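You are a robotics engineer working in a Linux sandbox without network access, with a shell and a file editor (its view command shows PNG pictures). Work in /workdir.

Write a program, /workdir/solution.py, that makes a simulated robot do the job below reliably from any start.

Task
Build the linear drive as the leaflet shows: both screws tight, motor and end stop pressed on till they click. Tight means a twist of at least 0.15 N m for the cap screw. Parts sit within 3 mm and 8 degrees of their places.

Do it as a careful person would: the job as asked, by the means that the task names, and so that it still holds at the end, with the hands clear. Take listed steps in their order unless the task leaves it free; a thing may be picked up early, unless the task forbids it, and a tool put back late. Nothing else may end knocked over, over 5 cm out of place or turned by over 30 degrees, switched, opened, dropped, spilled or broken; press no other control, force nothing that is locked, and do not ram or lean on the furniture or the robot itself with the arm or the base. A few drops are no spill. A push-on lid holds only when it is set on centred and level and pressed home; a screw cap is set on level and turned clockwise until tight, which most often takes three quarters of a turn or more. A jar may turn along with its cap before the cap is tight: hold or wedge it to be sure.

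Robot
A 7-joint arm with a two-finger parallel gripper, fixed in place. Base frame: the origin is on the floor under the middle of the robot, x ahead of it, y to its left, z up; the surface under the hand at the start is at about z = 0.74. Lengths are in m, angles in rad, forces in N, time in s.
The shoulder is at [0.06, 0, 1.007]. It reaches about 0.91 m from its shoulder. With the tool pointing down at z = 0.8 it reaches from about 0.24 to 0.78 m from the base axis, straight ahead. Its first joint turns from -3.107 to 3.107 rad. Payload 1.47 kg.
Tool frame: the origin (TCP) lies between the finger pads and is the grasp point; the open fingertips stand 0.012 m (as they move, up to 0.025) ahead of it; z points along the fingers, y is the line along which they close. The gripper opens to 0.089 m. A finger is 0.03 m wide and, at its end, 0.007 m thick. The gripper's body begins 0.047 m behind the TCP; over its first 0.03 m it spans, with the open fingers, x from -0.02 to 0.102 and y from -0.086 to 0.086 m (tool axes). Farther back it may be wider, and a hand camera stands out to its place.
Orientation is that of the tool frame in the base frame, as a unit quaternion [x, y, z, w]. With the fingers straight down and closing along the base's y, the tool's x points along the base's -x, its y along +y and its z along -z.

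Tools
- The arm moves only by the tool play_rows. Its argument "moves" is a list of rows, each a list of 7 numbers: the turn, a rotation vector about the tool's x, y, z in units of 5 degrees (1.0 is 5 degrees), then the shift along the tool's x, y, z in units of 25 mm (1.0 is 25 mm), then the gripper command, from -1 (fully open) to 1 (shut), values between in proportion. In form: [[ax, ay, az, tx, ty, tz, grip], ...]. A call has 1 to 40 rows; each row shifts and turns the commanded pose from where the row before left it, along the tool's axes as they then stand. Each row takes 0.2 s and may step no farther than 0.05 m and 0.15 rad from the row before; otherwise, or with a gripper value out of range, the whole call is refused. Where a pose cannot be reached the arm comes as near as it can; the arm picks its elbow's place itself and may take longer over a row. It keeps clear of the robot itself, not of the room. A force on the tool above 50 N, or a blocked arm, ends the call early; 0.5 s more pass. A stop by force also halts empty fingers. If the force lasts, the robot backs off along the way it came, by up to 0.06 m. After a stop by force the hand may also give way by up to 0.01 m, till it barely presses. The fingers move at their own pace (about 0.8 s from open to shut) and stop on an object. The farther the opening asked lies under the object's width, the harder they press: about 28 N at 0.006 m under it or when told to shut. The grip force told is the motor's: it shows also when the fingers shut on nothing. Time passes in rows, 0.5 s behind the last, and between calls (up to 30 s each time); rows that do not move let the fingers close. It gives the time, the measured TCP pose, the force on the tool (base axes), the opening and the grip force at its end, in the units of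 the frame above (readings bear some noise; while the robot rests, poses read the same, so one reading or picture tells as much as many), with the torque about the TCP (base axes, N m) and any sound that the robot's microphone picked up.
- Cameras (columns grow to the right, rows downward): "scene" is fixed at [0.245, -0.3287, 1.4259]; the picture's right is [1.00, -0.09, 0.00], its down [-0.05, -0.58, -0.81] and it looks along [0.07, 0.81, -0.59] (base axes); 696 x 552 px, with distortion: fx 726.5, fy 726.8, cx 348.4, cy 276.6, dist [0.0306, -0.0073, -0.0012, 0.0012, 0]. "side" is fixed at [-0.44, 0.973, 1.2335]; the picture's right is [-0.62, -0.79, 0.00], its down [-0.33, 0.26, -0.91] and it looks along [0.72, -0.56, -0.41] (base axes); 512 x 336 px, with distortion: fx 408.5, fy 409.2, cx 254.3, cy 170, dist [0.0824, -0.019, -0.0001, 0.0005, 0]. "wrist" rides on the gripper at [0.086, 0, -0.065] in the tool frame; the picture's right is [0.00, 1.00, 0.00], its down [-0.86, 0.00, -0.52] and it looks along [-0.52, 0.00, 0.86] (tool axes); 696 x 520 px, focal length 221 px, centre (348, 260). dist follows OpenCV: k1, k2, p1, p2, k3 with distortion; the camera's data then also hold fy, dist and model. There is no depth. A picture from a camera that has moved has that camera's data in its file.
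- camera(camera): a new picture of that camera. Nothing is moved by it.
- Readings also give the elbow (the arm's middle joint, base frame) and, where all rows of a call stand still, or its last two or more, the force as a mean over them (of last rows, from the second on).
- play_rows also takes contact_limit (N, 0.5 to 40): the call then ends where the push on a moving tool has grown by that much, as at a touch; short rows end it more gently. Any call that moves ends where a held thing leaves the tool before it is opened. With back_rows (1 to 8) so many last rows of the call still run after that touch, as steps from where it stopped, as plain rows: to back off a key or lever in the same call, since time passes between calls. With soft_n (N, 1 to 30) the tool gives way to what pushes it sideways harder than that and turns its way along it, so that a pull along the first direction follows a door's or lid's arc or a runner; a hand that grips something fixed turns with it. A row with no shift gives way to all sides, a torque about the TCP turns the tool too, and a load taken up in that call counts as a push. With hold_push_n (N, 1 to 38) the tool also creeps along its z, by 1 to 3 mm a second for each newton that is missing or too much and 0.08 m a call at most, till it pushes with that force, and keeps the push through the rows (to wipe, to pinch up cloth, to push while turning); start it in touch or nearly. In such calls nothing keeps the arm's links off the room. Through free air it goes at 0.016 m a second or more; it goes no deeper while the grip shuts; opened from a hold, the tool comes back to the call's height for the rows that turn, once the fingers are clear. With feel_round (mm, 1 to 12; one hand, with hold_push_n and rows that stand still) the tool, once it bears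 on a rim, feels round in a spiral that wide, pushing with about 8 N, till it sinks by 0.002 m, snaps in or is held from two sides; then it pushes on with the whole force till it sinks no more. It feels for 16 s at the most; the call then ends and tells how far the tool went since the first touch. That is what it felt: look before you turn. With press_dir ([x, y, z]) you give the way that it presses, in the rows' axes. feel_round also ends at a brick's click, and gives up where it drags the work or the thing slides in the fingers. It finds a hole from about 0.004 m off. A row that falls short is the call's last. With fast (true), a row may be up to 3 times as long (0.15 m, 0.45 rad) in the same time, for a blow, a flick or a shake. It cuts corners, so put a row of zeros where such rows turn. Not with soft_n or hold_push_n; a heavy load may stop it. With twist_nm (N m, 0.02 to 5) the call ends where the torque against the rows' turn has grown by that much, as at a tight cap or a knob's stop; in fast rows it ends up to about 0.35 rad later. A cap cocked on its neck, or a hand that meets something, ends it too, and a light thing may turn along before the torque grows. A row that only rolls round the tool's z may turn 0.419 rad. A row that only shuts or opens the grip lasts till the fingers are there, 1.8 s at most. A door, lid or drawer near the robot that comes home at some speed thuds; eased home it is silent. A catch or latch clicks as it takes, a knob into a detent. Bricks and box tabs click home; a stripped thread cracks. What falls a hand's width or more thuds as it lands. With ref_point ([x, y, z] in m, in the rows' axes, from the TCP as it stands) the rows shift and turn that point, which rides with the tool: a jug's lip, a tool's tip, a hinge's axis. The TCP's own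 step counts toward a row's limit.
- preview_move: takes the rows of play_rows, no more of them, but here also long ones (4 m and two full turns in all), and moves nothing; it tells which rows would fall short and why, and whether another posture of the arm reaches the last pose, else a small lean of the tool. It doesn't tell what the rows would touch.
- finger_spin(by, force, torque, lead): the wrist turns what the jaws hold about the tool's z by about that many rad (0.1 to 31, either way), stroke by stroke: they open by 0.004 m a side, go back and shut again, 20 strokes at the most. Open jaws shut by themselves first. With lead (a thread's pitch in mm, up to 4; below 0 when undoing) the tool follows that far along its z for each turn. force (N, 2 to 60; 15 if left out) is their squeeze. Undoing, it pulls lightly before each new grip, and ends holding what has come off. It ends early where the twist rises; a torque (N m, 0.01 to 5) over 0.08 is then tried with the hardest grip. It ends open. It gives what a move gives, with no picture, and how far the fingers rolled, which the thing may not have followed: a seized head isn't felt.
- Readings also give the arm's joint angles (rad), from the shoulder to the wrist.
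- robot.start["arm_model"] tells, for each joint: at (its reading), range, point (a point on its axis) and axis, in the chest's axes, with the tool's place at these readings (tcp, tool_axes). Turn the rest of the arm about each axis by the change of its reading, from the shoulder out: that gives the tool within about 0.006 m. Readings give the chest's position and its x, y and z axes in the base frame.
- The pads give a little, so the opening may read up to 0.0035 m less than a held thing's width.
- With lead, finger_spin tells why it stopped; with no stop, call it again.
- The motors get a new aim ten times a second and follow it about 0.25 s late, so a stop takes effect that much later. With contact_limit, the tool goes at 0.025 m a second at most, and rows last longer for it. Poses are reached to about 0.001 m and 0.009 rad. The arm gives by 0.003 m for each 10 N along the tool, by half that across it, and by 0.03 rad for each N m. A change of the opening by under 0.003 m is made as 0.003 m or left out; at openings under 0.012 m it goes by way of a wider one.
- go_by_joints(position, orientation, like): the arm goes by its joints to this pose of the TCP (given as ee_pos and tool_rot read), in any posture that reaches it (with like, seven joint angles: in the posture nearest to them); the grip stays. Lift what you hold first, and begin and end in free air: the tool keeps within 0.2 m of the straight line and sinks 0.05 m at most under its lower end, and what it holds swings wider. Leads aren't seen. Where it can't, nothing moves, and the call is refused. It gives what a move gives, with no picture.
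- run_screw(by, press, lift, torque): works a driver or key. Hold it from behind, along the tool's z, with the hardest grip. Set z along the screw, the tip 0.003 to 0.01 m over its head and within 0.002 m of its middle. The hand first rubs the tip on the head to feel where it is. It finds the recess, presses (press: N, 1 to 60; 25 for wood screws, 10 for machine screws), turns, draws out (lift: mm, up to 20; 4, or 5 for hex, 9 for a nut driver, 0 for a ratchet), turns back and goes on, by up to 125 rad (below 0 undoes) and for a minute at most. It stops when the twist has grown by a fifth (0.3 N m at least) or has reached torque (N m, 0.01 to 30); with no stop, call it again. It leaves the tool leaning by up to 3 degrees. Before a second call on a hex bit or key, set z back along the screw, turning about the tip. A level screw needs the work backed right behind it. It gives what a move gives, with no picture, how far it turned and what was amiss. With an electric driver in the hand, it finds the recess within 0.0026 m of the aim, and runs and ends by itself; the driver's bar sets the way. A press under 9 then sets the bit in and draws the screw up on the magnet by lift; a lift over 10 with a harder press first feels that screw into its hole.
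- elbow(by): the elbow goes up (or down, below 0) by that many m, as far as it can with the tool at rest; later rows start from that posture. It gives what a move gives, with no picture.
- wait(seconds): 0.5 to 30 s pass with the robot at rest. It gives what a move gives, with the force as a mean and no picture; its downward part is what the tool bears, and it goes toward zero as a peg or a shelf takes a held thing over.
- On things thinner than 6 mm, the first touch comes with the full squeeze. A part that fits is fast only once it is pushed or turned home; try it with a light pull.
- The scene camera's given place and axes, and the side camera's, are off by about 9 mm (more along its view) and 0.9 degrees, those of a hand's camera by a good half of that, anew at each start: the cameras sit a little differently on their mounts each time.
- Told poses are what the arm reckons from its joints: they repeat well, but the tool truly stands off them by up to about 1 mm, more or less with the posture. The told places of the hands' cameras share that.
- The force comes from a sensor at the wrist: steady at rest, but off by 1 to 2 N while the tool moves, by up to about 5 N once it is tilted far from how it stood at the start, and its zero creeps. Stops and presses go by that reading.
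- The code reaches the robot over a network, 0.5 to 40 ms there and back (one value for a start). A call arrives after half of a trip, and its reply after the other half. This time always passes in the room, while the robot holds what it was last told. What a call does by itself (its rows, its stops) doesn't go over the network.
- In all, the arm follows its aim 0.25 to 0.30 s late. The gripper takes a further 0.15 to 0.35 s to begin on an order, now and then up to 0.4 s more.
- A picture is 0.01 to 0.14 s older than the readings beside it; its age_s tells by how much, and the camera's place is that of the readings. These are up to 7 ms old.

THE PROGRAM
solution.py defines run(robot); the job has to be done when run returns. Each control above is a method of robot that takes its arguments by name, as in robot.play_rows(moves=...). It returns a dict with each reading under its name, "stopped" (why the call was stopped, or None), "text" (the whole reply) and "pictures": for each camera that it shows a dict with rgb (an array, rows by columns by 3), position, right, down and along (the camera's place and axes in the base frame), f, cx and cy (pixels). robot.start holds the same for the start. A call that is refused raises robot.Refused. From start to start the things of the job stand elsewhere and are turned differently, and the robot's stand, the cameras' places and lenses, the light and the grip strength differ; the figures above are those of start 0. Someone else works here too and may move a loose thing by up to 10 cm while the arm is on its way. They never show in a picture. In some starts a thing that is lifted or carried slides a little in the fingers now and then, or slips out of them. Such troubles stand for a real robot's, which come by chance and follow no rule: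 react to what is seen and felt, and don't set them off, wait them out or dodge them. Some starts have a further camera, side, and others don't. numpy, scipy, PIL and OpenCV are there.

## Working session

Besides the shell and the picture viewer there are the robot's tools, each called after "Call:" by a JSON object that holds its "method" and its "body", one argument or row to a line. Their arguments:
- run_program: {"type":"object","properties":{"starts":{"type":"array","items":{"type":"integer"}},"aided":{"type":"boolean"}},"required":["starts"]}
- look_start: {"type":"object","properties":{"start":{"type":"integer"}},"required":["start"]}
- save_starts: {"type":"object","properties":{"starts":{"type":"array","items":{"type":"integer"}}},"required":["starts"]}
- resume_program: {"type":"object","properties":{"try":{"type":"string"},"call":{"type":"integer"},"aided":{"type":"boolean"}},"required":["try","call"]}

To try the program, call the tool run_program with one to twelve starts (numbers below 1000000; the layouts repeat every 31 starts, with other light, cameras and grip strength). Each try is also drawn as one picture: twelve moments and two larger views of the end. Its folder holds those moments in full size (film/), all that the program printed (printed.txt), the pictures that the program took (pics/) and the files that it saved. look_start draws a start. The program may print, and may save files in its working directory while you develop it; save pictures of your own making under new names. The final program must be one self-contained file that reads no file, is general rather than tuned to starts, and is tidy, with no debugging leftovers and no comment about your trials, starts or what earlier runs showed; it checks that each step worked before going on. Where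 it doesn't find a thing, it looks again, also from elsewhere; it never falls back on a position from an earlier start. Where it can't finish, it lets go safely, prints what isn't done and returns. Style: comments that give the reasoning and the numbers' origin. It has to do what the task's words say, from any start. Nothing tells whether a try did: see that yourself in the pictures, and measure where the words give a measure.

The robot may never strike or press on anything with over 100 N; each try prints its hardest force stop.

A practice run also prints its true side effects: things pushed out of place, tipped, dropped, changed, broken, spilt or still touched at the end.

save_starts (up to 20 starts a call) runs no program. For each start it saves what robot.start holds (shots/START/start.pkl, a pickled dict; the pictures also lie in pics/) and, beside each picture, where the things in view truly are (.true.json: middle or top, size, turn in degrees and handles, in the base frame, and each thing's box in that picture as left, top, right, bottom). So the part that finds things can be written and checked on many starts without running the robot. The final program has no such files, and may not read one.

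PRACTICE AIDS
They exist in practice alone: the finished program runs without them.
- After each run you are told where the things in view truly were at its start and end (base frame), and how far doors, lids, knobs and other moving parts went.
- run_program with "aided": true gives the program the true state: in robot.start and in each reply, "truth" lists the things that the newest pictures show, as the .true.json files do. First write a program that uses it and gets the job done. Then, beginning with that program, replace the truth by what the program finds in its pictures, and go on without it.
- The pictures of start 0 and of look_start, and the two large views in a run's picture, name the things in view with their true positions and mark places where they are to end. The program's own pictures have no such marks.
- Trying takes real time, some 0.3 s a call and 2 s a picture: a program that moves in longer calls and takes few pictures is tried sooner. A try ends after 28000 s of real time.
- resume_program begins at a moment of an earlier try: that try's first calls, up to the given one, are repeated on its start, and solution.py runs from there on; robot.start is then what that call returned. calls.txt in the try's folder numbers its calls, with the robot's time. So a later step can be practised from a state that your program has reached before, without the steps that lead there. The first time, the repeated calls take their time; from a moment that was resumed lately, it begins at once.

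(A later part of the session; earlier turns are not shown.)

```bash
cd /workdir && cat src/f_work.py
```

```text
# ---------------------------------------------------------------- fetching parts, and mending mishaps

# Where parts can be held to move them out of a tight spot or to set them upright again.
PINCHES = {
    "black bearing": [Pinch(35, 0, 11)],
    "gear": [Pinch(33.8, 12, 23, (12.5, np.inf)), Pinch(74, 0, 12)],
    "pinion": [Pinch(19.6, 12, 24, (12.5, np.inf)), Pinch(39, 0, 12)],
    "spindle": [Pinch(16, 74, 86, (62, np.inf)), Pinch(16, 110, 150, (62, np.inf))],    # its weight acts at 80
    "cover": [Pinch(51.4, 5, 15, (5.5, np.inf), x=SPINDLE_AXIS), Pinch(44.6, 5, 11, (5.5, np.inf), x=PINION_AXIS)],
    "screw": [Pinch(13, 13, 21)],
    "key": [Pinch(18, 89, 105, yaws=(0, 180)), Pinch(76, 92, 102, yaws=(90, 270)), Pinch(6.4, 55, 80, (45, 85))],
    "orange bearing": [Pinch(42, 0, 12)],
    "ring": [Pinch(46, 0, 10)],
    "half nut": [Pinch(30, 0, 24, yaws=(0, 180), x=1.5), Pinch(14.9, 0, 24, yaws=(90, 270), x=7.5)],
    "carriage": [Pinch(40, 0, 33), Pinch(40, 23, 33, (22.3, np.inf)), Pinch(55, 13, 21, yaws=(0, 180))],
    "motor": [Pinch(37.2, 32, 60, (25, np.inf))],
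    "end stop": [Pinch(26, 0, 16)],
}
# Parts that would topple on the bench go into a socket: its stand, x, floor and depth in mm.
SOCKETS = {"spindle": ("spindle stand", 0, 5, 42), "key": ("key stand", 0, 4, 40), "motor": ("spindle stand", 70, 7.5, 16)}
SQUAT = ("black bearing", "orange bearing", "ring", "gear", "pinion", "end stop")      # these drop flat from 30 degrees
# A round of pictures: the camera's place in the housing's frame, yaw from the arm's bearing, lean.
ROUND = [(-0.3, -0.15, 70, 15), (-0.3, 0.08, 0, 25), (-0.1, 0.1, 20, 25), (-0.1, -0.12, 110, 0), (0, -0.02, 0, 25),
         (0.1, -0.12, -110, 0), (0.1, 0.1, -20, 25), (0.3, 0.08, 0, 25), (0.3, -0.15, -70, 15), (0, -0.17, 0, 30)]
# What is tried when a part catches: two rings of offsets, and turns to either side.
NUDGES = [np.zeros(3)] + [r * MM * heading(a) for r, n in ((0.9, 5), (1.8, 7)) for a in np.arange(n) * 4 * np.pi / n + r]
TWISTS = [0, *np.outer(range(1, 8), [1, -1]).ravel()]
SLIDES = np.outer([2.2, 4.4, 6.6, 8.8], [MM, -MM]).ravel()      # along the pads, for a long part that has swung there
SPINDLE_FOOT = TABLE + 0.012


class Seat:
    """Where a part may go: places in the frame of a base thing, and how it gets in, in mm, degrees and N.

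    It comes down from rise over them, meets its mate at entry, and goes on with at most that push till it is short
    of them. A part with teeth or flats is turned in steps of twist if it catches. A threaded one passes the spindle.
    """

    def __init__(self, base, places, entry, rise=0, short=0, push=5, twist=0, threaded=False, play=4.5, slack=2.7):
        self.base, self.places, self.push, self.twist, self.threaded = base, places, push, twist * DEG, threaded
        self.play, self.slack = play * MM, slack * MM           # how far aside and how high a seated part may seem
        self.entry, self.rise, self.short = entry * MM, max(rise, entry + 12) * MM, short * MM

    @property
    def goals(self):
        return self.base.pose @ self.places

    def holds(self, thing):
        """Whether a thing sits here."""
        off = inv(self.goals) @ thing.pose
        turned = abs(yaw_of(off)).min() if thing.shape.period > 1 else 0
        return (norm(off[0, :2, 3]) < self.play and abs(off[0, 2, 3]) < self.slack
                and max(tilt_of(off[0]), turned) < self.play / 0.04)


class Work(Bench):
    """Finds parts, takes them to their seats, and puts right what goes wrong on the way."""

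    def __init__(self, robot):
        super().__init__(robot)
        self.housing = self.guide = None            # the guide is what the assembly's place is read from
        self.built = []
        self.lean = np.zeros(3)                     # how far the built-in spindle's axis strays for each m of height
        self.matches = []                           # what close looks have shown of the thing sought, with scores
        self.hints = []                             # poses that the thing in the hand may drop into
        self.failed = []                            # tool poses of grips that led to nothing
        self.moving = []                            # parts that were moved out of the way for the present one

    def the(self, name):
        return next(thing for thing in self.things if thing.name == name)

    def add(self, thing, fixed=False):
        thing.fixed = fixed
        self.things.append(thing)
        return thing

    def persist(self, attempt, count=16):
        """Call attempt till it gives something, each time with an empty hand and all things where they are known."""
        reason, self.failed = "nothing helped", []
        for _ in range(count):
            try:
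                if self.arm.laden:
                    self.put_aside()
                elif self.held:                     # it has slipped, and the fingers may have shut on the spindle
                    self.strayed.insert(0, self.let_go())
                while self.strayed:
                    self.look_again(self.strayed[0])
                if result := attempt():
                    return result
            except Trouble as trouble:
                print(f"Trying again: {trouble}.")
                reason = trouble
        raise Stuck(reason)

    # -- finding parts

    def high_view(self, place, turn, lean):
        """A shot from high over a place, or as near to it as the arm reaches; none if it can't."""
        bearing = self.arm.bearing(place)
        tool = tool_pose((0, 0, 1.0), bearing + turn * DEG, lean * DEG)
        places = place - np.outer(np.arange(12) * 0.02, heading(bearing))
        tools = shifted(tool, (places - apply(tool, self.mount[:3, 3])) * [1, 1, 0])
        cost, joints = self.rate(tools, self.arm.width + MM, 0)
        best = np.argmax(np.isfinite(cost))
        with contextlib.suppress(Trouble):
            if np.isfinite(cost[best]):
                self.travel(tools[best], joints[best])
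                return [self.shoot()]
        return []

    def look_round(self, aside=0.0):
        """Shots of the whole bench, from its nearer end on; aside shifts them all toward the robot and outward."""
        ends = [apply(self.housing.pose, (x, y, 0)) for x, y, *_ in (ROUND[0], ROUND[-2])]
        order = ROUND[::1 if np.argmin(norm(ends - self.arm.pose[:3, 3], axis=1)) == 0 else -1]
        return [shot for x, y, turn, lean in order
                for shot in self.high_view(apply(self.housing.pose, (x * (1 + 5 * aside), y - aside, 0)), turn, lean)]

    def look_closely(self, guess, likely=False):
        """The thing at about the place of this guess, however it lies; none if near shots don't show it there."""
        size = guess.shape.size
        self.add(guess, True)                       # to keep the hand off it
        shots = self.views(guess.middle, max(0.16, 1.25 * size), 3, (-20, 0, 20, 45), skip=[guess])
        self.things.remove(guess)
        if shots:
            search = Search(guess.name, shots, self.things, guess.middle, max(0.015, size / 3), self.top)
            score, found = search.closely(guess.pose)
            score += 0.2 * (likely or guess.name == "spindle")  # a thread blurs the edges
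            self.socket(found)
            self.matches.append((score, found))
            found.checked = score > SURE - 0.05
            return found if found.checked else None

    def socket(self, thing):
        """If a thing's top is over its socket, it leans there about its foot, which pictures hardly show."""
        for seat in self.resting_places(thing) if thing.name in SOCKETS else ():
            foot, length = seat.goals[0, :3, 3], UP * thing.shape.high[2]
            axis = apply(thing.pose, length) - foot
            if norm(axis - length) < 0.015:
                yaw = yaw_of(seat.base.pose) + wrap(yaw_of(thing.pose) - yaw_of(seat.base.pose), np.pi)
                thing.pose = pose(foot, np.cross(UP, unit(axis))) @ upright((0, 0, 0), yaw)

    def seek(self, name, shots, centre, radius, tilts=(0, 90, 180)):
        """The thing in these shots, if they show it. All but sure matches on the bare bench get a closer look."""
        matches = Search(name, shots, self.things, centre, radius, self.top).roughly(stances(name, tilts))
        matches.sort(key=lambda match: 0.2 * (norm((match[1].middle - centre)[:2]) / radius) ** 2 - match[0])
        for score, guess in matches[:3]:
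            if score > SURE and guess.upright and guess.bottom < TABLE + MM and 180 not in tilts:
                settle(guess, shots, self.things, 2 * MM, spin=guess.shape.size < 0.1)
                return guess
            if score > 0.6 and (found := self.look_closely(guess, score > 1)):
                return found

    def find(self, name, looks):
        """Take these looks in turn till one shows the thing. Dark on dark scores little, so in the end the best fair
        match will do: the fingers will tell if it is wrong."""
        self.matches = [(0.85, None)]
        found = next(filter(None, (look() for look in looks)), None) or max(self.matches, key=lambda pair: pair[0])[1]
        if not found:
            raise Stuck(f"the {name} is nowhere to be seen")
        return found

    def look_again(self, thing):
        """Find a thing that has been moved or has fallen: where it may have dropped in, near by, then all round."""
        arm, last, name = self.arm, np.r_[thing.middle[:2], TABLE + 0.02], thing.name
        self.strayed.remove(thing)
        self.things.remove(thing)
        arm.rise(max(TABLE + thing.shape.size + 0.04 - arm.pose[2, 3], 0.03), 0.01, contact_limit=10)
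        hints = [hint for hint in self.hints if norm((apply(hint, thing.shape.middle) - last)[:2]) < 0.03]
        reach = 0.22 + 0.6 * thing.shape.size
        below = [Search(name, [], self.things, last, 0).rested(np.eye(4), last[None] + by)[0]
                 for by in (0, *0.035 * heading(np.arange(4) * np.pi / 2))]
        tries = [*[functools.partial(self.look_closely, Thing(name, hint)) for hint in hints],
                 lambda: self.seek(name, self.views(last, reach, 2, (25, 5)), last, 0.2),
                 lambda: self.look_closely(Thing(name, below[0])),      # white on metal, say, shows only by its edges
                 lambda: self.seek(name, self.look_round(), last, 0.6),
                 *[functools.partial(self.look_closely, Thing(name, where)) for where in below[1:]],
                 lambda: self.seek(name, self.look_round(0.06), last, 0.9)]
        found = self.find(name, tries)
        thing.pose, thing.checked, self.hints = found.pose, found.checked, []
        self.things.append(thing)

    def align(self, shots):
        """The housing has a millimetre of play in its nest: follow it, and with it all that is built in."""
        seen = Thing(self.guide.name, self.guide.pose)
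        others = self.others(self.guide) + ([Thing(self.held.name, self.arm.pose @ self.hold)] if self.held else [])
        share, count = fit(seen, shots, others, 1.5 * MM)
        change = seen.pose @ inv(self.guide.pose)
        if share > 0.5 and count > 100 and norm(seen.middle - self.guide.middle) < 2.5 * MM:
            for thing in self.built:
                thing.pose = change @ thing.pose

    # -- planning

    def plan(self, thing, choices, seat, then=0.0):
        """The cheapest way to take a thing to a seat with one of these Grips, or None; then adds to each place's cost."""
        best, goals = None, shifted(seat.goals, UP * seat.short)
        for (slack, dislike), grip in itertools.product([(SLACK, 0), (SLACK / 2, 1.5)], choices):
            if len(grip.tools) and not (best and best.cost < 2 + dislike):
                tools, opening = thing.pose @ grip.tools, grip.width + slack
                take, take_joints = self.rate(tools, opening, 0.05, [thing])
                take += dislike + grip.dislike + sum(norm(tools - failed, axis=(1, 2)) < 0.6 for failed in self.failed)
                ways = [way for way in np.argsort(take)[:40] if np.isfinite(take[way])]
                if ways:
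                    put, put_joints = self.rate(goals[:, None] @ grip.tools[ways], opening, seat.rise, [thing])
                    cost = put + take[ways] + np.c_[then] + 0.08 * abs(put_joints - take_joints[ways]).max(2)
                    place, i = np.unravel_index(np.argmin(cost), cost.shape)
                    if cost[place, i] < (best.cost if best else np.inf):
                        best = Way(cost[place, i], grip.width, opening, grip.tools[ways[i]], place,
                                   take_joints[ways[i]], put_joints[place, i])
        return best

    def suited(self, thing, choices, seat, count):
        """Of these Grips, the best few with which the hand has room at a seat."""
        goals, found = shifted(seat.goals, UP * seat.short)[:, None], []
        for width, tools, dislike in (grip for grip in choices if len(grip.tools)):
            cost = self.rate(goals @ tools, width + SLACK, seat.rise, [thing])[0].min(0) + dislike
            if best := [way for way in np.argsort(cost)[:count] if np.isfinite(cost[way])]:
                found.append(Grips(width, tools[best], cost[best]))
        return found

    def resting_places(self, thing, tilt=0.0, roll=0.0):
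        """Seats to leave a thing at, so tilted and rolled: its socket, or spots with room round them, well in reach."""
        if thing.name in SOCKETS and not tilt:
            stand, x, floor, depth = SOCKETS[thing.name]
            # The key goes back as it stood; once it has fallen, there is no telling its handle's ends apart.
            yaws = YAWS if thing.name != "key" else YAWS[::12 if tilt_of(thing.pose) > 1 else 24]
            return [Seat(self.the(stand), upright(np.array([x, 0, floor]) * MM, yaws * DEG), depth,
                         play=10, slack=depth / 4)]
        spots = apply(self.housing.pose, grid(np.arange(-0.44, 0.45, 0.02), np.arange(-0.24, 0.17, 0.02), [0]))
        reach = norm((spots - self.arm.pivots[0])[:, :2], axis=1)
        room = distance(self.others(thing), spots + UP * 3 * MM, 0.2) - thing.shape.size / 2
        worth = (np.minimum(room, 0.07) - 0.3 * abs(reach - 0.5) - 0.03 * norm(spots - thing.middle, axis=1)
                 + np.minimum(inside(self.top, spots), 0.12))
        chosen = []
        for i in np.argsort(-worth):
            if room[i] > 0.015 and len(chosen) < 6 and all(norm(spots[i] - other) > 0.06 for other in chosen):
                chosen.append(spots[i])
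        axis = unit(np.cross(thing.pose[:3, 2], UP) + 1e-3 * thing.pose[:3, 1])     # its high side stays high
        stance = Thing(thing.name, pose(turn=axis * (tilt_of(thing.pose) - tilt)) @ thing.pose @ pose(turn=UP * roll))
        places = upright((0, 0, 0), YAWS * DEG) @ shifted(stance.pose, -np.r_[stance.middle[:2], stance.bottom])
        return [Seat(Thing("nest", pose(spot)), places, 20, slack=4.5) for spot in chosen]

    def shift(self, thing, wanted=()):
        """Set a thing down elsewhere, upright or nearer to that, and so that one of the wanted Grips can take it."""
        tilt = tilt_of(thing.pose)
        if thing.shape.period < 1 and tilt > 6 * DEG:           # of a round thing, call the high side x
            thing.pose = thing.pose @ upright((0, 0, 0), np.arctan2(thing.pose[2, 1], thing.pose[2, 0]))
        pinches, on_its_face = PINCHES[thing.name], thing.name == "half nut" and thing.pose[2, 0] > 0.8
        stages = [(True, 0.0, 0.0, pinches), (thing.name in SQUAT and tilt > 45 * DEG, 30 * DEG, 0.0, pinches),
                  (tilt > 115 * DEG, 90 * DEG, 0.0, pinches),
                  *[(on_its_face, tilt, roll * DEG, cages(thing)) for roll in (90, -90)],     # it rolls onto its back
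                  (tilt > 6 * DEG, min(tilt, 100 * DEG), 0.0, pinches),         # at least into the open, as it lies
                  (tilt > 6 * DEG, tilt, 0.0, cages(thing))]
        for _, lean, roll, pinches in (stage for stage in stages if stage[0]):
            seats = self.resting_places(thing, lean, roll)
            choices = [pinch.grips(thing, seats[0].goals[0]) for pinch in pinches] if seats else []
            for seat in seats:
                then = np.min([(self.rate(seat.goals[:, None] @ grip.tools, grip.width + SLACK, 0.05, [thing])[0]
                                + grip.dislike).min(1) for grip in wanted], 0) if wanted else 0.0
                if way := self.plan(thing, choices, seat, then):
                    self.fetch(thing, way, seat)
                    self.place(way, seat)
                    if tilt > 6 * DEG:              # it may have toppled or rolled
                        self.strayed.append(thing)
                    return
            wanted = self.suited(thing, choices, seats[0], 40) if seats and not lean and thing.name not in SQUAT else ()
        self.clear_way(thing, [Grips(grip.width, thing.pose @ grip.tools, 0) for grip in choices], 0.05)

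    def clear_way(self, thing, choices, rise):
        """Move a loose part aside that keeps the hand from all of these poses; they are Grips in the base frame."""
        loose = [t for t in self.others(thing) if not t.fixed and t.name not in ("key", "spindle")]
        for width, tools, _ in choices:
            cost = self.rate(tools, width + SLACK, rise, [thing, *loose])[0] if len(tools) else [np.inf]
            for other in loose if np.isfinite(cost).any() else ():
                rest = [t for t in loose if t is not other]
                if np.isinf(self.rate(tools[[np.argmin(cost)]], width + SLACK, rise, [thing, *rest])[0][0]):
                    if other not in self.moving:
                        self.moving.append(other)
                        return self.shift(other)
        self.lose(thing, f"the hand has no room for the {thing.name}")

    # -- moving parts

    def fetch(self, thing, way, seat):
        self.failed.append(thing.pose @ way.tool)
        self.hints = [thing.pose]
        self.pick(thing, way)
        self.hints.append(seat.goals[way.place])

    def place(self, way, seat, finish=None):
        """Take the held part to a seat and leave it there; gives the shots taken as the hand withdraws."""
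        arm = self.arm
        self.travel(shifted(seat.goals[way.place] @ inv(self.hold), UP * seat.rise), way.put)
        shot = self.check_hold()
        if seat.base is self.housing:
            self.align([shot])
        self.insert(seat, way.place)
        self.held.fixed = bool(finish and finish())
        self.let_go()
        shots = [self.shoot()]
        arm.rise(max(seat.rise, 0.04) + 0.01, 5 * MM, contact_limit=8)
        return shots + [self.shoot()]

    def hover(self, tools, opening, rise, parts, dislike=0.0):
        """Bring the empty fingers, that far open, to rise over the best of these poses at built-in parts; gives it."""
        cost, joints = self.rate(tools, opening, rise, parts)
        if np.isinf(cost).all():
            self.clear_way(parts[0], [Grips(opening - SLACK, tools, 0)], rise)
            raise Trouble(f"the hand had no room at the {parts[0].name}")
        best = np.argmin(cost + dislike)
        self.arm.grip(opening)
        self.travel(shifted(tools[best], UP * rise), joints[best])
        self.expect(self.arm.home_in(shifted(tools[best], UP * rise)))
        return tools[best]

    def put_aside(self):
        """Set the held part down as it is held."""
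        for seat in self.resting_places(self.held):
            cost, joints = self.rate(seat.goals @ inv(self.hold), self.opening, seat.rise)
            if np.isfinite(cost).any():
                best = np.argmin(cost + 0.08 * abs(joints - self.arm.joints).max(1))
                self.hints, thing = [seat.goals[best]], self.held
                self.place(Way(0, 0, 0, None, best, None, joints[best]), seat)
                self.strayed.append(thing)
                return
        raise Stuck(f"there is no room to set the {self.held.name} down")

    def insert(self, seat, place):
        """Lower the held part into a seat by feel. If it catches, it is lifted off and tried a little differently."""
        arm, goal = self.arm, seat.goals[place]
        along = heading(yaw_of(goal @ inv(self.hold)))
        nudges = [NUDGES[0], *np.outer(SLIDES, along), *NUDGES[1:]] if seat.entry > 0.03 else NUDGES

        def tool(height):
            lean = self.lean * (goal[2, 3] + height - SPINDLE_FOOT) * (seat.threaded and height > slow)
            turned = goal @ upright((0, 0, 0), TWISTS[twist] * seat.twist)
            return shifted(turned, UP * height + nudges[nudge] + lean) @ inv(self.hold)

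        def height_now():
            return (arm.pose @ self.hold)[2, 3] - goal[2, 3]

        slow, end, nudge, twist = seat.entry + 4 * MM, seat.short - (1.5 * MM if seat.short else seat.slack), 0, 0
        while nudge < len(nudges) and twist < len(TWISTS):
            self.expect(arm.home_in(tool(height_now()), self.hold[:3, 3], contact_limit=12))
            if height_now() < slow + 2 * MM or not (arm.line(tool(slow), 5 * MM, contact_limit=4)
                                                    or arm.home_in(tool(slow), self.hold[:3, 3], contact_limit=6)):
                arm.rise(end - height_now(), MM if seat.push < 4 else 2 * MM, contact_limit=seat.push)
            if height_now() >= seat.short + seat.slack:
                self.check_hold()
            if height_now() < seat.short + seat.slack:
                return
            if seat.twist and 0.015 < height_now() < seat.entry - 6 * MM:       # in its bore, but the flats don't meet
                twist += 1
            else:
                nudge += 1
                twist = nudge % 5 if seat.entry < 0.02 else twist
            self.expect(arm.rise(3 * MM))
        raise Trouble(f"the {self.held.name} won't go home")

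    def inspect(self, thing, seat, shots):
        """Whether these shots show a part in its seat; if they don't, it is looked for."""
        self.align(shots)
        tries = [Thing(thing.name, shifted(thing.pose, UP * high * MM)) for high in (0, 4)]
        shares = [fit(seen, shots, self.others(thing), 2 * MM, free=(1, 1, 1, 0, 0, thing.shape.period > 0))[0]
                  for seen in tries]
        share, seen = shares[0], tries[int(shares[1] > shares[0] + 0.05)]
        if share > 0.45 and seat.holds(seen) and thing not in self.strayed:
            return True
        self.strayed = [thing, *(other for other in self.strayed if other is not thing)]
        self.hints = [thing.pose]
        self.look_again(thing)
        return thing.checked and seat.holds(thing)

    def install(self, name, seat, choices, midway=None, finish=None):
        """Fetch a part with one of these Grips and leave it in a seat.

        midway and finish are done while it is held; finish tells whether the part is known to be home.
        """
        def attempt():
            loose = [t for t in self.things if t.name == name and not t.fixed]
            for thing in loose if not midway else ():
                if thing.checked and seat.holds(thing):         # it has slipped right into place
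                    return thing
            ways = [self.plan(t, choices, seat) if tilt_of(t.pose) < 6 * DEG else None for t in loose]
            thing, way = min(zip(loose, ways), key=lambda pair: pair[1].cost if pair[1] else 99 + tilt_of(pair[0].pose))
            if not way:
                return self.prepare(thing, choices, seat)
            self.fetch(thing, way, seat)
            if midway:
                midway()
            shots = self.place(way, seat, finish)
            thing.pose = shifted(thing.pose, UP * (seat.goals[0, 2, 3] - thing.pose[2, 3]))
            return (thing.fixed or self.inspect(thing, seat, shots)) and thing

        self.moving = []
        thing = self.persist(attempt)
        thing.pose, thing.fixed = seat.goals[np.argmin(abs(yaw_of(inv(seat.goals) @ thing.pose)))], True
        self.built += [thing] * (seat.base is self.housing)
        return thing

    def prepare(self, thing, choices, seat):
        """No grip suits both where a part is and its seat: make room at the seat, or move the part."""
        if wanted := self.suited(thing, choices, seat, 6):
            self.shift(thing, wanted)
        else:
            goals = shifted(seat.goals, UP * seat.short)[:, None]
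            self.clear_way(thing, [Grips(g.width, (goals @ g.tools).reshape(-1, 4, 4), 0) for g in choices], seat.rise)
```

```bash
cd /workdir && cat src/g_job.py
```

```text
# ---------------------------------------------------------------- the job

OVER_SPINDLE = (-38, -30, -46)      # leans at which the spindle passes behind the hand
# How each part is held to build it in; a second entry is a second choice.
GRIPS = {
    "black bearing": [grips(35, 6, (0, 12, -12), bite=2)],
    "gear": [grips(33.8, 14, (0, 15, 30, -15), bite=2)],
    "pinion": [grips(19.6, 17, (0, 12, -12), bite=2)],
    "spindle": [grips(16, 142, (0, 15, 30))],
    "cover": [grips(44.6, 5.7, (0,), (-39, 39), x=PINION_AXIS, ahead=26)],
    "screw": [grips(13, 13.8, (0, 15, 30, -15), bite=2)],
    "key": [grips(18, 80, (0,), (0, 180))],
    "orange bearing": [grips(42, 3, OVER_SPINDLE, bite=0.7)],
    "ring": [grips(46, 1.5, OVER_SPINDLE)],
    "far half nut": [grips(30, 3, OVER_SPINDLE, (180,), ahead=9),
                     grips(29, 3, OVER_SPINDLE, (162, 198), ahead=9, dislike=1.5)],
    "near half nut": [grips(30, 3, OVER_SPINDLE, (0,), ahead=20),
                      grips(29, 3, OVER_SPINDLE, (-18, 18), ahead=20, dislike=1.5)],
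    "carriage": [grips(40, 23, OVER_SPINDLE, bite=2)],
    "motor": [grips(37.2, 50, (0, -15, -30, 15))],
    "end stop": [grips(26, 5, (0, 15, 30, -15, -30))],
}
# Plain and big parts are looked for first, so that their colours can't be taken for another part's.
LOOSE = ("cover", "gear", "motor", "ring", "carriage", "pinion", "end stop", "orange bearing", "black bearing",
         "half nut", "half nut", "screw", "screw")
SPINDLE_TOP, DOWEL_TOP = 192, 55                    # mm over the bench
STROKE = 306 * DEG                                  # five flats of the key and its play; the wrist has 350 degrees
TORQUE = 0.3                                        # N m: twice what the task calls tight


class Job(Work):
    """The steps of the leaflet. Seats are in the housing's frame: x toward the pinion, z from the bench."""

    def seat(self, x, y, z, entry, yaws=YAWS, **how):
        rise = (SPINDLE_TOP + 8 if how.get("threaded") else DOWEL_TOP + 12) - z
        return Seat(self.housing, upright(np.array([x, y, z]) * MM, np.array(yaws) * DEG), entry, rise, **how)

    def build_in(self, name, *place, **how):
        return self.install(name, self.seat(*place, **how), GRIPS[name])

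    # -- finding everything

    def find_housing(self):
        """The housing and a shot from over it. The leaflet can look much like it, so two shots have to agree."""
        pictures, shoulder = self.robot.start["pictures"], self.arm.pivots[0]
        bearing = self.arm.bearing(self.arm.pose[:3, 3])
        sweep = (shoulder + 0.42 * heading(bearing + turn) for turn in itertools.cycle((0, 0.6, -0.6, 1.2, -1.2)))

        def matches(shots):
            return Search("housing in its nest", shots, [], shoulder, 0.8).roughly() if shots else []

        first = (matches([self.shoot(pictures["wrist"])])
                 + matches([Shot(pictures["scene"], camera_pose(pictures["scene"]), np.eye(4))]))
        place = max((guess.middle for _, guess in first), default=None,
                    key=lambda place: sum(score ** 2 for score, other in first if norm(other.middle - place) < 0.04))
        for _ in range(10):
            place = next(sweep) if place is None else place
            shots = self.high_view(place, 0, 25)
            found = next((guess for score, guess in matches(shots) if score > 0.9), None)
            if found and norm(found.middle - place) < 0.07:
                return Thing("housing", found.pose), shots
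            place = found and found.middle
        raise Stuck("the housing is nowhere to be seen")

    def survey(self):
        self.arm.grip(0)
        housing, shots = self.find_housing()
        self.housing = self.guide = housing
        shots += self.look_round()
        self.mount = calibrate(housing, shots, [], 0.016)
        self.top = bench_top(shots, housing.middle)
        self.built = [self.add(housing, True)]
        self.add(Thing("nest", housing.pose), True)
        facing = [upright((0, 0, 0), yaw_of(housing.pose) + turn * DEG) for turn in range(-30, 31, 6)]
        for score, leaflet in Search("leaflet", shots, self.things, apply(housing.pose, (0, 0.3, 0)), 0.3).roughly(facing)[:1]:
            if score > 0.7:
                self.add(leaflet, True)
        for name in ("key", "spindle"):
            stand, _, floor, _ = SOCKETS[name]
            stand = self.add(self.locate(stand, shots), True)
            self.add(Thing(name, shifted(stand.pose, UP * floor * MM)))
        self.floor = TABLE + 0.06                   # about as high as the motor, till all parts are known
        for name in LOOSE:
            self.add(self.locate(name, shots))
        self.floor = TABLE
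        # Near and slanted shots tell a shift of the camera from a turn of it.
        close = self.views(apply(housing.pose, (0, 0, 0.046)), 0.15, 6, (5, 35, -25))
        self.mount = calibrate(housing, close + shots, self.others(housing), 3 * MM)
        for thing in self.others(housing):
            if thing.name in LOOSE or "stand" in thing.name:
                settle(thing, close + shots, self.others(thing), 2 * MM)

    def locate(self, name, shots):
        centre = self.housing.middle
        return self.find(name, [lambda: self.seek(name, shots, centre, 0.6, (0, 80) if name == "screw" else (0,)),
                                lambda: self.seek(name, self.look_round(0.06), centre, 0.8),
                                lambda: self.seek(name, self.views(centre, 0.24, 4), centre, 0.25)])

    # -- the steps

    def gears(self):
        gear = self.build_in("gear", SPINDLE_AXIS, 0, 22, 3)
        self.measure_gear(gear, 2)
        # A gap of the pinion must meet the gear's nearest tooth; the gear has twice as many.
        local = inv(self.housing.pose) @ gear.pose
        tooth = wrap(yaw_of(local), np.pi / 14) + local[1, 3] / 0.035
        self.build_in("pinion", PINION_AXIS, 0, 22, 12, (np.arange(14) + 0.5) * 360 / 14 - 2 * tooth / DEG, twist=5)

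    def measure_gear(self, gear, count):
        """The gear lies loose in its pocket till the spindle is in."""
        shots = self.views(gear.middle, 0.14, count, (20, 5), skip=[gear])
        self.align(shots)
        settle(gear, shots, self.others(gear), 3 * MM)
        return shots

    def spindle(self):
        gear = self.the("gear")
        shots = self.measure_gear(gear, 3)
        hub = Thing("gear hub", gear.pose)
        settle(hub, shots, self.others(gear), MM, spin=True)
        flats = yaw_of(inv(self.housing.pose) @ hub.pose) / DEG
        self.build_in("spindle", SPINDLE_AXIS, 0, 12, 34, flats + np.arange(0, 360, 60), twist=4.2, push=3, slack=7.5)
        self.measure_spindle()

    def measure_spindle(self):
        """Till the upper bearing is in, the spindle leans by a degree or so about its foot."""
        spindle = self.the("spindle")
        shots = self.views(apply(spindle.pose, (0, 0, 0.15)), 0.2, 2, (5, 20), skip=[spindle])
        self.align(shots)
        foot = spindle.pose[:3, 3]
        seen = Thing("spindle", pose(foot, np.cross(UP, self.lean)))
        fit(seen, shots, self.others(spindle), 4 * MM, free=(1, 1, 0, 1, 1, 0))
        self.lean = unit(apply(seen.pose, (0, 0, 0.18)) - foot) * [1, 1, 0]

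    def cover(self):
        self.guide = self.build_in("cover", 0, 0, 46.7, 8, [0], twist=0.6, threaded=True)

    def screws(self):
        loose = [thing for thing in self.built if thing.name == "screw"]

        def tighten_all():
            hold = self.hold
            while loose:
                self.tighten(loose[0], hold)
                loose.pop(0)

        self.install("key", self.resting_places(self.the("key"))[0], GRIPS["key"], tighten_all)
        self.measure_spindle()

    def tighten(self, screw, hold):
        """Run a screw down with the held key, in strokes of the wrist. It goes down by 7 mm, 1.25 mm for each turn.

        A key that rests on the head drags a loose screw along, and drops 4.5 mm into it when the flats meet. The
        push is light: rubbing it about, as run_screw does, would swing this long key in the fingers.
        """
        arm, home = self.arm, self.housing.pose[2, 3] + 0.060
        head = apply(screw.pose, (0, 0, 0.021))
        start = tool_pose((0, 0, 0), arm.bearing(head) + STROKE / 2)

        def tip():
            return apply(arm.pose, self.hold[:3, 3])

        def over(place):
            return shifted(start, place - apply(start, self.hold[:3, 3]))

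        def roll(angle, rows, **options):
            return arm.play([[0, 0, angle / rows / (5 * DEG), 0, 0, 0]] * rows + [np.zeros(6)],
                            ref_point=self.hold[:3, 3].tolist(), **options)

        def turn(angle, rows):
            return "torque" in (roll(angle, rows, hold_push_n=5, twist_nm=TORQUE) or "")

        self.travel(over(head + UP * 0.025), self.rate(over(head)[None], arm.width, 0.03)[1][0])
        self.hints = [shifted(arm.pose @ self.hold, -UP * 0.028)]
        self.align([self.check_hold()])
        head = aim = apply(screw.pose, (0, 0, 0.021))
        last, misses = np.inf, 0
        for _ in range(20):                         # seven strokes do it if the key is in for all of them
            if norm((self.hold - hold)[:3, 3]) > 6 * MM or misses > 7:          # its stand will set it straight again
                break
            self.expect(arm.home_in(over(aim + UP * 3 * MM + NUDGES[misses]), self.hold[:3, 3], contact_limit=8))
            arm.rise(-0.02, 2 * MM, contact_limit=3)
            touched = tip()
            # Near home it turns slowly, as a stop takes effect late. The hand then springs back: try the twist again.
            stopped = turn(STROKE, 27 if min(last, touched[2]) < home + 1.5 * MM else 13) and turn(0.36, 12)
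            ended = tip()
            roll(-3 * DEG, 1)                       # the key sticks as long as it bears on the flats
            arm.rise(head[2] + 3 * MM - ended[2], 4 * MM)
            self.check_hold()
            if stopped and ended[2] < home - MM and norm((ended - head)[:2]) < 4 * MM:
                screw.pose = shifted(screw.pose, UP * (home - head[2]))
                return
            misses, last = misses + (ended[2] > last - 0.3 * MM), ended[2]
            if touched[2] - 3 * MM > last > home - 6.5 * MM and norm((ended - head)[:2]) < 3 * MM:     # it dropped in
                aim, misses = np.r_[ended[:2], head[2]], 0
            roll(wrap(-yaw_of(inv(start) @ arm.pose) + STROKE / 2) - STROKE / 2, 14)
        raise Trouble("the key has slid in the fingers or misses the screw, which is not tight")

    def orange_bearing(self):
        """It is set on lightly, as a hard touch on the spindle's shoulder would cock it, and let go before the pads
        meet the cover. It may then stay on the cover's rim, 5 mm high: the fingertips rub it round till it sinks."""
        arm = self.arm
        bearing = self.build_in("orange bearing", SPINDLE_AXIS, 0, 56, 17, short=3, push=3, threaded=True, slack=7)
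        _, tools, dislike = grips(32, 12, OVER_SPINDLE, ahead=0)
        spiral = np.diff(heading(np.arange(37) * np.pi / 6) * np.linspace(0, 3 * MM, 37)[:, None], axis=0)
        pushes = itertools.count(9, 4)

        def press():
            home = self.hover(bearing.pose @ tools, 0.032, 0.135, [bearing], dislike)
            arm.line(shifted(home, UP * 0.012), 5 * MM, contact_limit=4)
            arm.line(shifted(home, -UP * 3 * MM), MM, contact_limit=6)
            if 2 * MM < (arm.pose - home)[2, 3] < 0.012:
                arm.bear_down(next(pushes), spiral)
            high = (arm.pose - home)[2, 3]
            arm.rise(0.135, 5 * MM, contact_limit=8)
            if abs(high) > 2 * MM:
                raise Trouble("the orange bearing is not home")
            return True

        self.persist(press, 4)
        self.lean = np.zeros(3)

    def half_nuts(self):
        """Each is set on the ring a little off the thread, where the fingers have room; then both are squeezed on."""
        sides, nuts = {90: (4, "far half nut"), -90: (-2, "near half nut")}, {}

        def seat(yaw, off):
            return self.seat(SPINDLE_AXIS, off, 78, 2, [yaw], threaded=True, play=10)

        def attempt():
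            for yaw, (off, grip) in sides.items():
                if yaw not in nuts:
                    nuts[yaw] = self.install("half nut", seat(yaw, off), GRIPS[grip])
            shut, shots = self.squeeze(list(nuts.values()))
            for yaw, nut in list(nuts.items()):
                if shut:
                    nut.pose = seat(yaw, 0).goals[0]
                elif not self.inspect(nut, seat(yaw, sides[yaw][0]), shots):
                    nut.fixed = False
                    self.built.remove(nuts.pop(yaw))
            return shut

        self.persist(attempt, 4)

    def squeeze(self, nuts):
        """Close the fingers round both half nuts; tells whether these then measure their 30 mm, and gives shots."""
        arm, centre = self.arm, self.seat(SPINDLE_AXIS, 0, 78, 2, [0]).goals[0]
        tools = centre @ grips(30, 2, OVER_SPINDLE, (0, 180, 15, -15, 165, 195)).tools
        tool, shut = self.hover(tools, 0.052, 0.12, nuts, np.repeat([0, 1], [6, 12])), False
        if not arm.line(tool, 5 * MM, contact_limit=4):
            for allowed in (3 * DEG, 4.5 * DEG, 6 * DEG):       # they may turn as they close; the task allows 8
                for opening in (0.038, 0.032, 0.024):
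                    arm.grip(opening)
                shut = 0.027 < arm.width < 0.031
                turn = np.clip(seam(self.shoot(), centre), -0.2, 0.2) if shut else 0
                if abs(turn) > allowed:
                    arm.line(centre @ upright((0, 0, 0), -turn) @ inv(centre) @ arm.pose, contact_limit=12)
                arm.grip(0.04)
                if abs(turn) <= allowed or arm.line(tool, contact_limit=4):
                    break
        shots = [self.shoot()]
        arm.rise(0.12, 5 * MM, contact_limit=8)
        return shut, shots + [self.shoot()]

    def press_on(self, name, seat, force):
        """Set a part on and press it till its catch is heard: in the fingers, and if they slide, with their tips."""
        arm = self.arm

        def press(force):
            for push in (force, force + 6):
                if "snap" not in arm.heard:
                    arm.bear_down(push, np.zeros((15, 3)))
            arm.bear_down(1, np.zeros((10, 3)))
            return "snap" in arm.heard

        def with_tips():
            top = apply(part.pose, (0, 0, part.shape.high[2])) + UP * seat.short
            self.hover(tool_pose(top + UP * (fingertip(0) + 2 * MM), YAWS * DEG), MM, 0.015, [part])
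            arm.rise(-0.019 - seat.short, 2 * MM, contact_limit=4)
            clicked = press(30)
            arm.rise(0.04)
            if not clicked:
                raise Trouble(f"the {name} has not clicked")
            return True

        arm.heard = ""
        part = self.install(name, seat, GRIPS[name], finish=lambda: press(force))
        if "snap" not in arm.heard:
            self.persist(with_tips, 3)

    def steps(self):
        on_spindle = functools.partial(self.build_in, threaded=True)
        return {
            "finding the parts": self.survey,
            "the black bearing": lambda: self.build_in("black bearing", SPINDLE_AXIS, 0, 11, 5),
            "the gears": self.gears,
            "the spindle": self.spindle,
            "the cover": self.cover,
            "setting in the screws": lambda: [self.build_in("screw", *hole, 46, 6) for hole in SCREW_HOLES],
            "tightening the screws": self.screws,
            "the orange bearing": self.orange_bearing,
            "the ring": lambda: on_spindle("ring", SPINDLE_AXIS, 0, 68, 5, push=10),
            "the half nuts": self.half_nuts,
            "the carriage": lambda: on_spindle("carriage", SPINDLE_AXIS, 0, 78, 26, (0, 180), slack=5.5),
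            "the motor": lambda: self.press_on("motor", self.seat(PINION_AXIS, 0, 37, 15, short=1, slack=3.3), 25),
            "the end stop": lambda: self.press_on(
                "end stop", self.seat(SPINDLE_AXIS, 0, 179, 13, short=10, threaded=True), 20),
        }

    def give_up(self):
        """Set down what the hand holds, if need be just where it is, and draw the hand up."""
            if self.arm.laden:
                self.put_aside()
        with contextlib.suppress(Trouble):
            if self.arm.laden:
                self.arm.rise(TABLE - self.lowest(self.arm.pose), 8 * MM, contact_limit=4)
        if self.held:
            self.let_go()
        self.arm.rise(max(1.0 - self.arm.pose[2, 3], 0.0), 0.01, contact_limit=10)


def run(robot):
    job = Job(robot)
    steps = job.steps()
    for name, step in list(steps.items()):
        try:
            step()
        except Exception as reason:                 # whatever it is, the hand must let go safely
            print(f"Stopped: {reason}. Not done: {', '.join(steps)}.")
            job.give_up()
            return
        del steps[name]
    print("The linear drive is built.")
```

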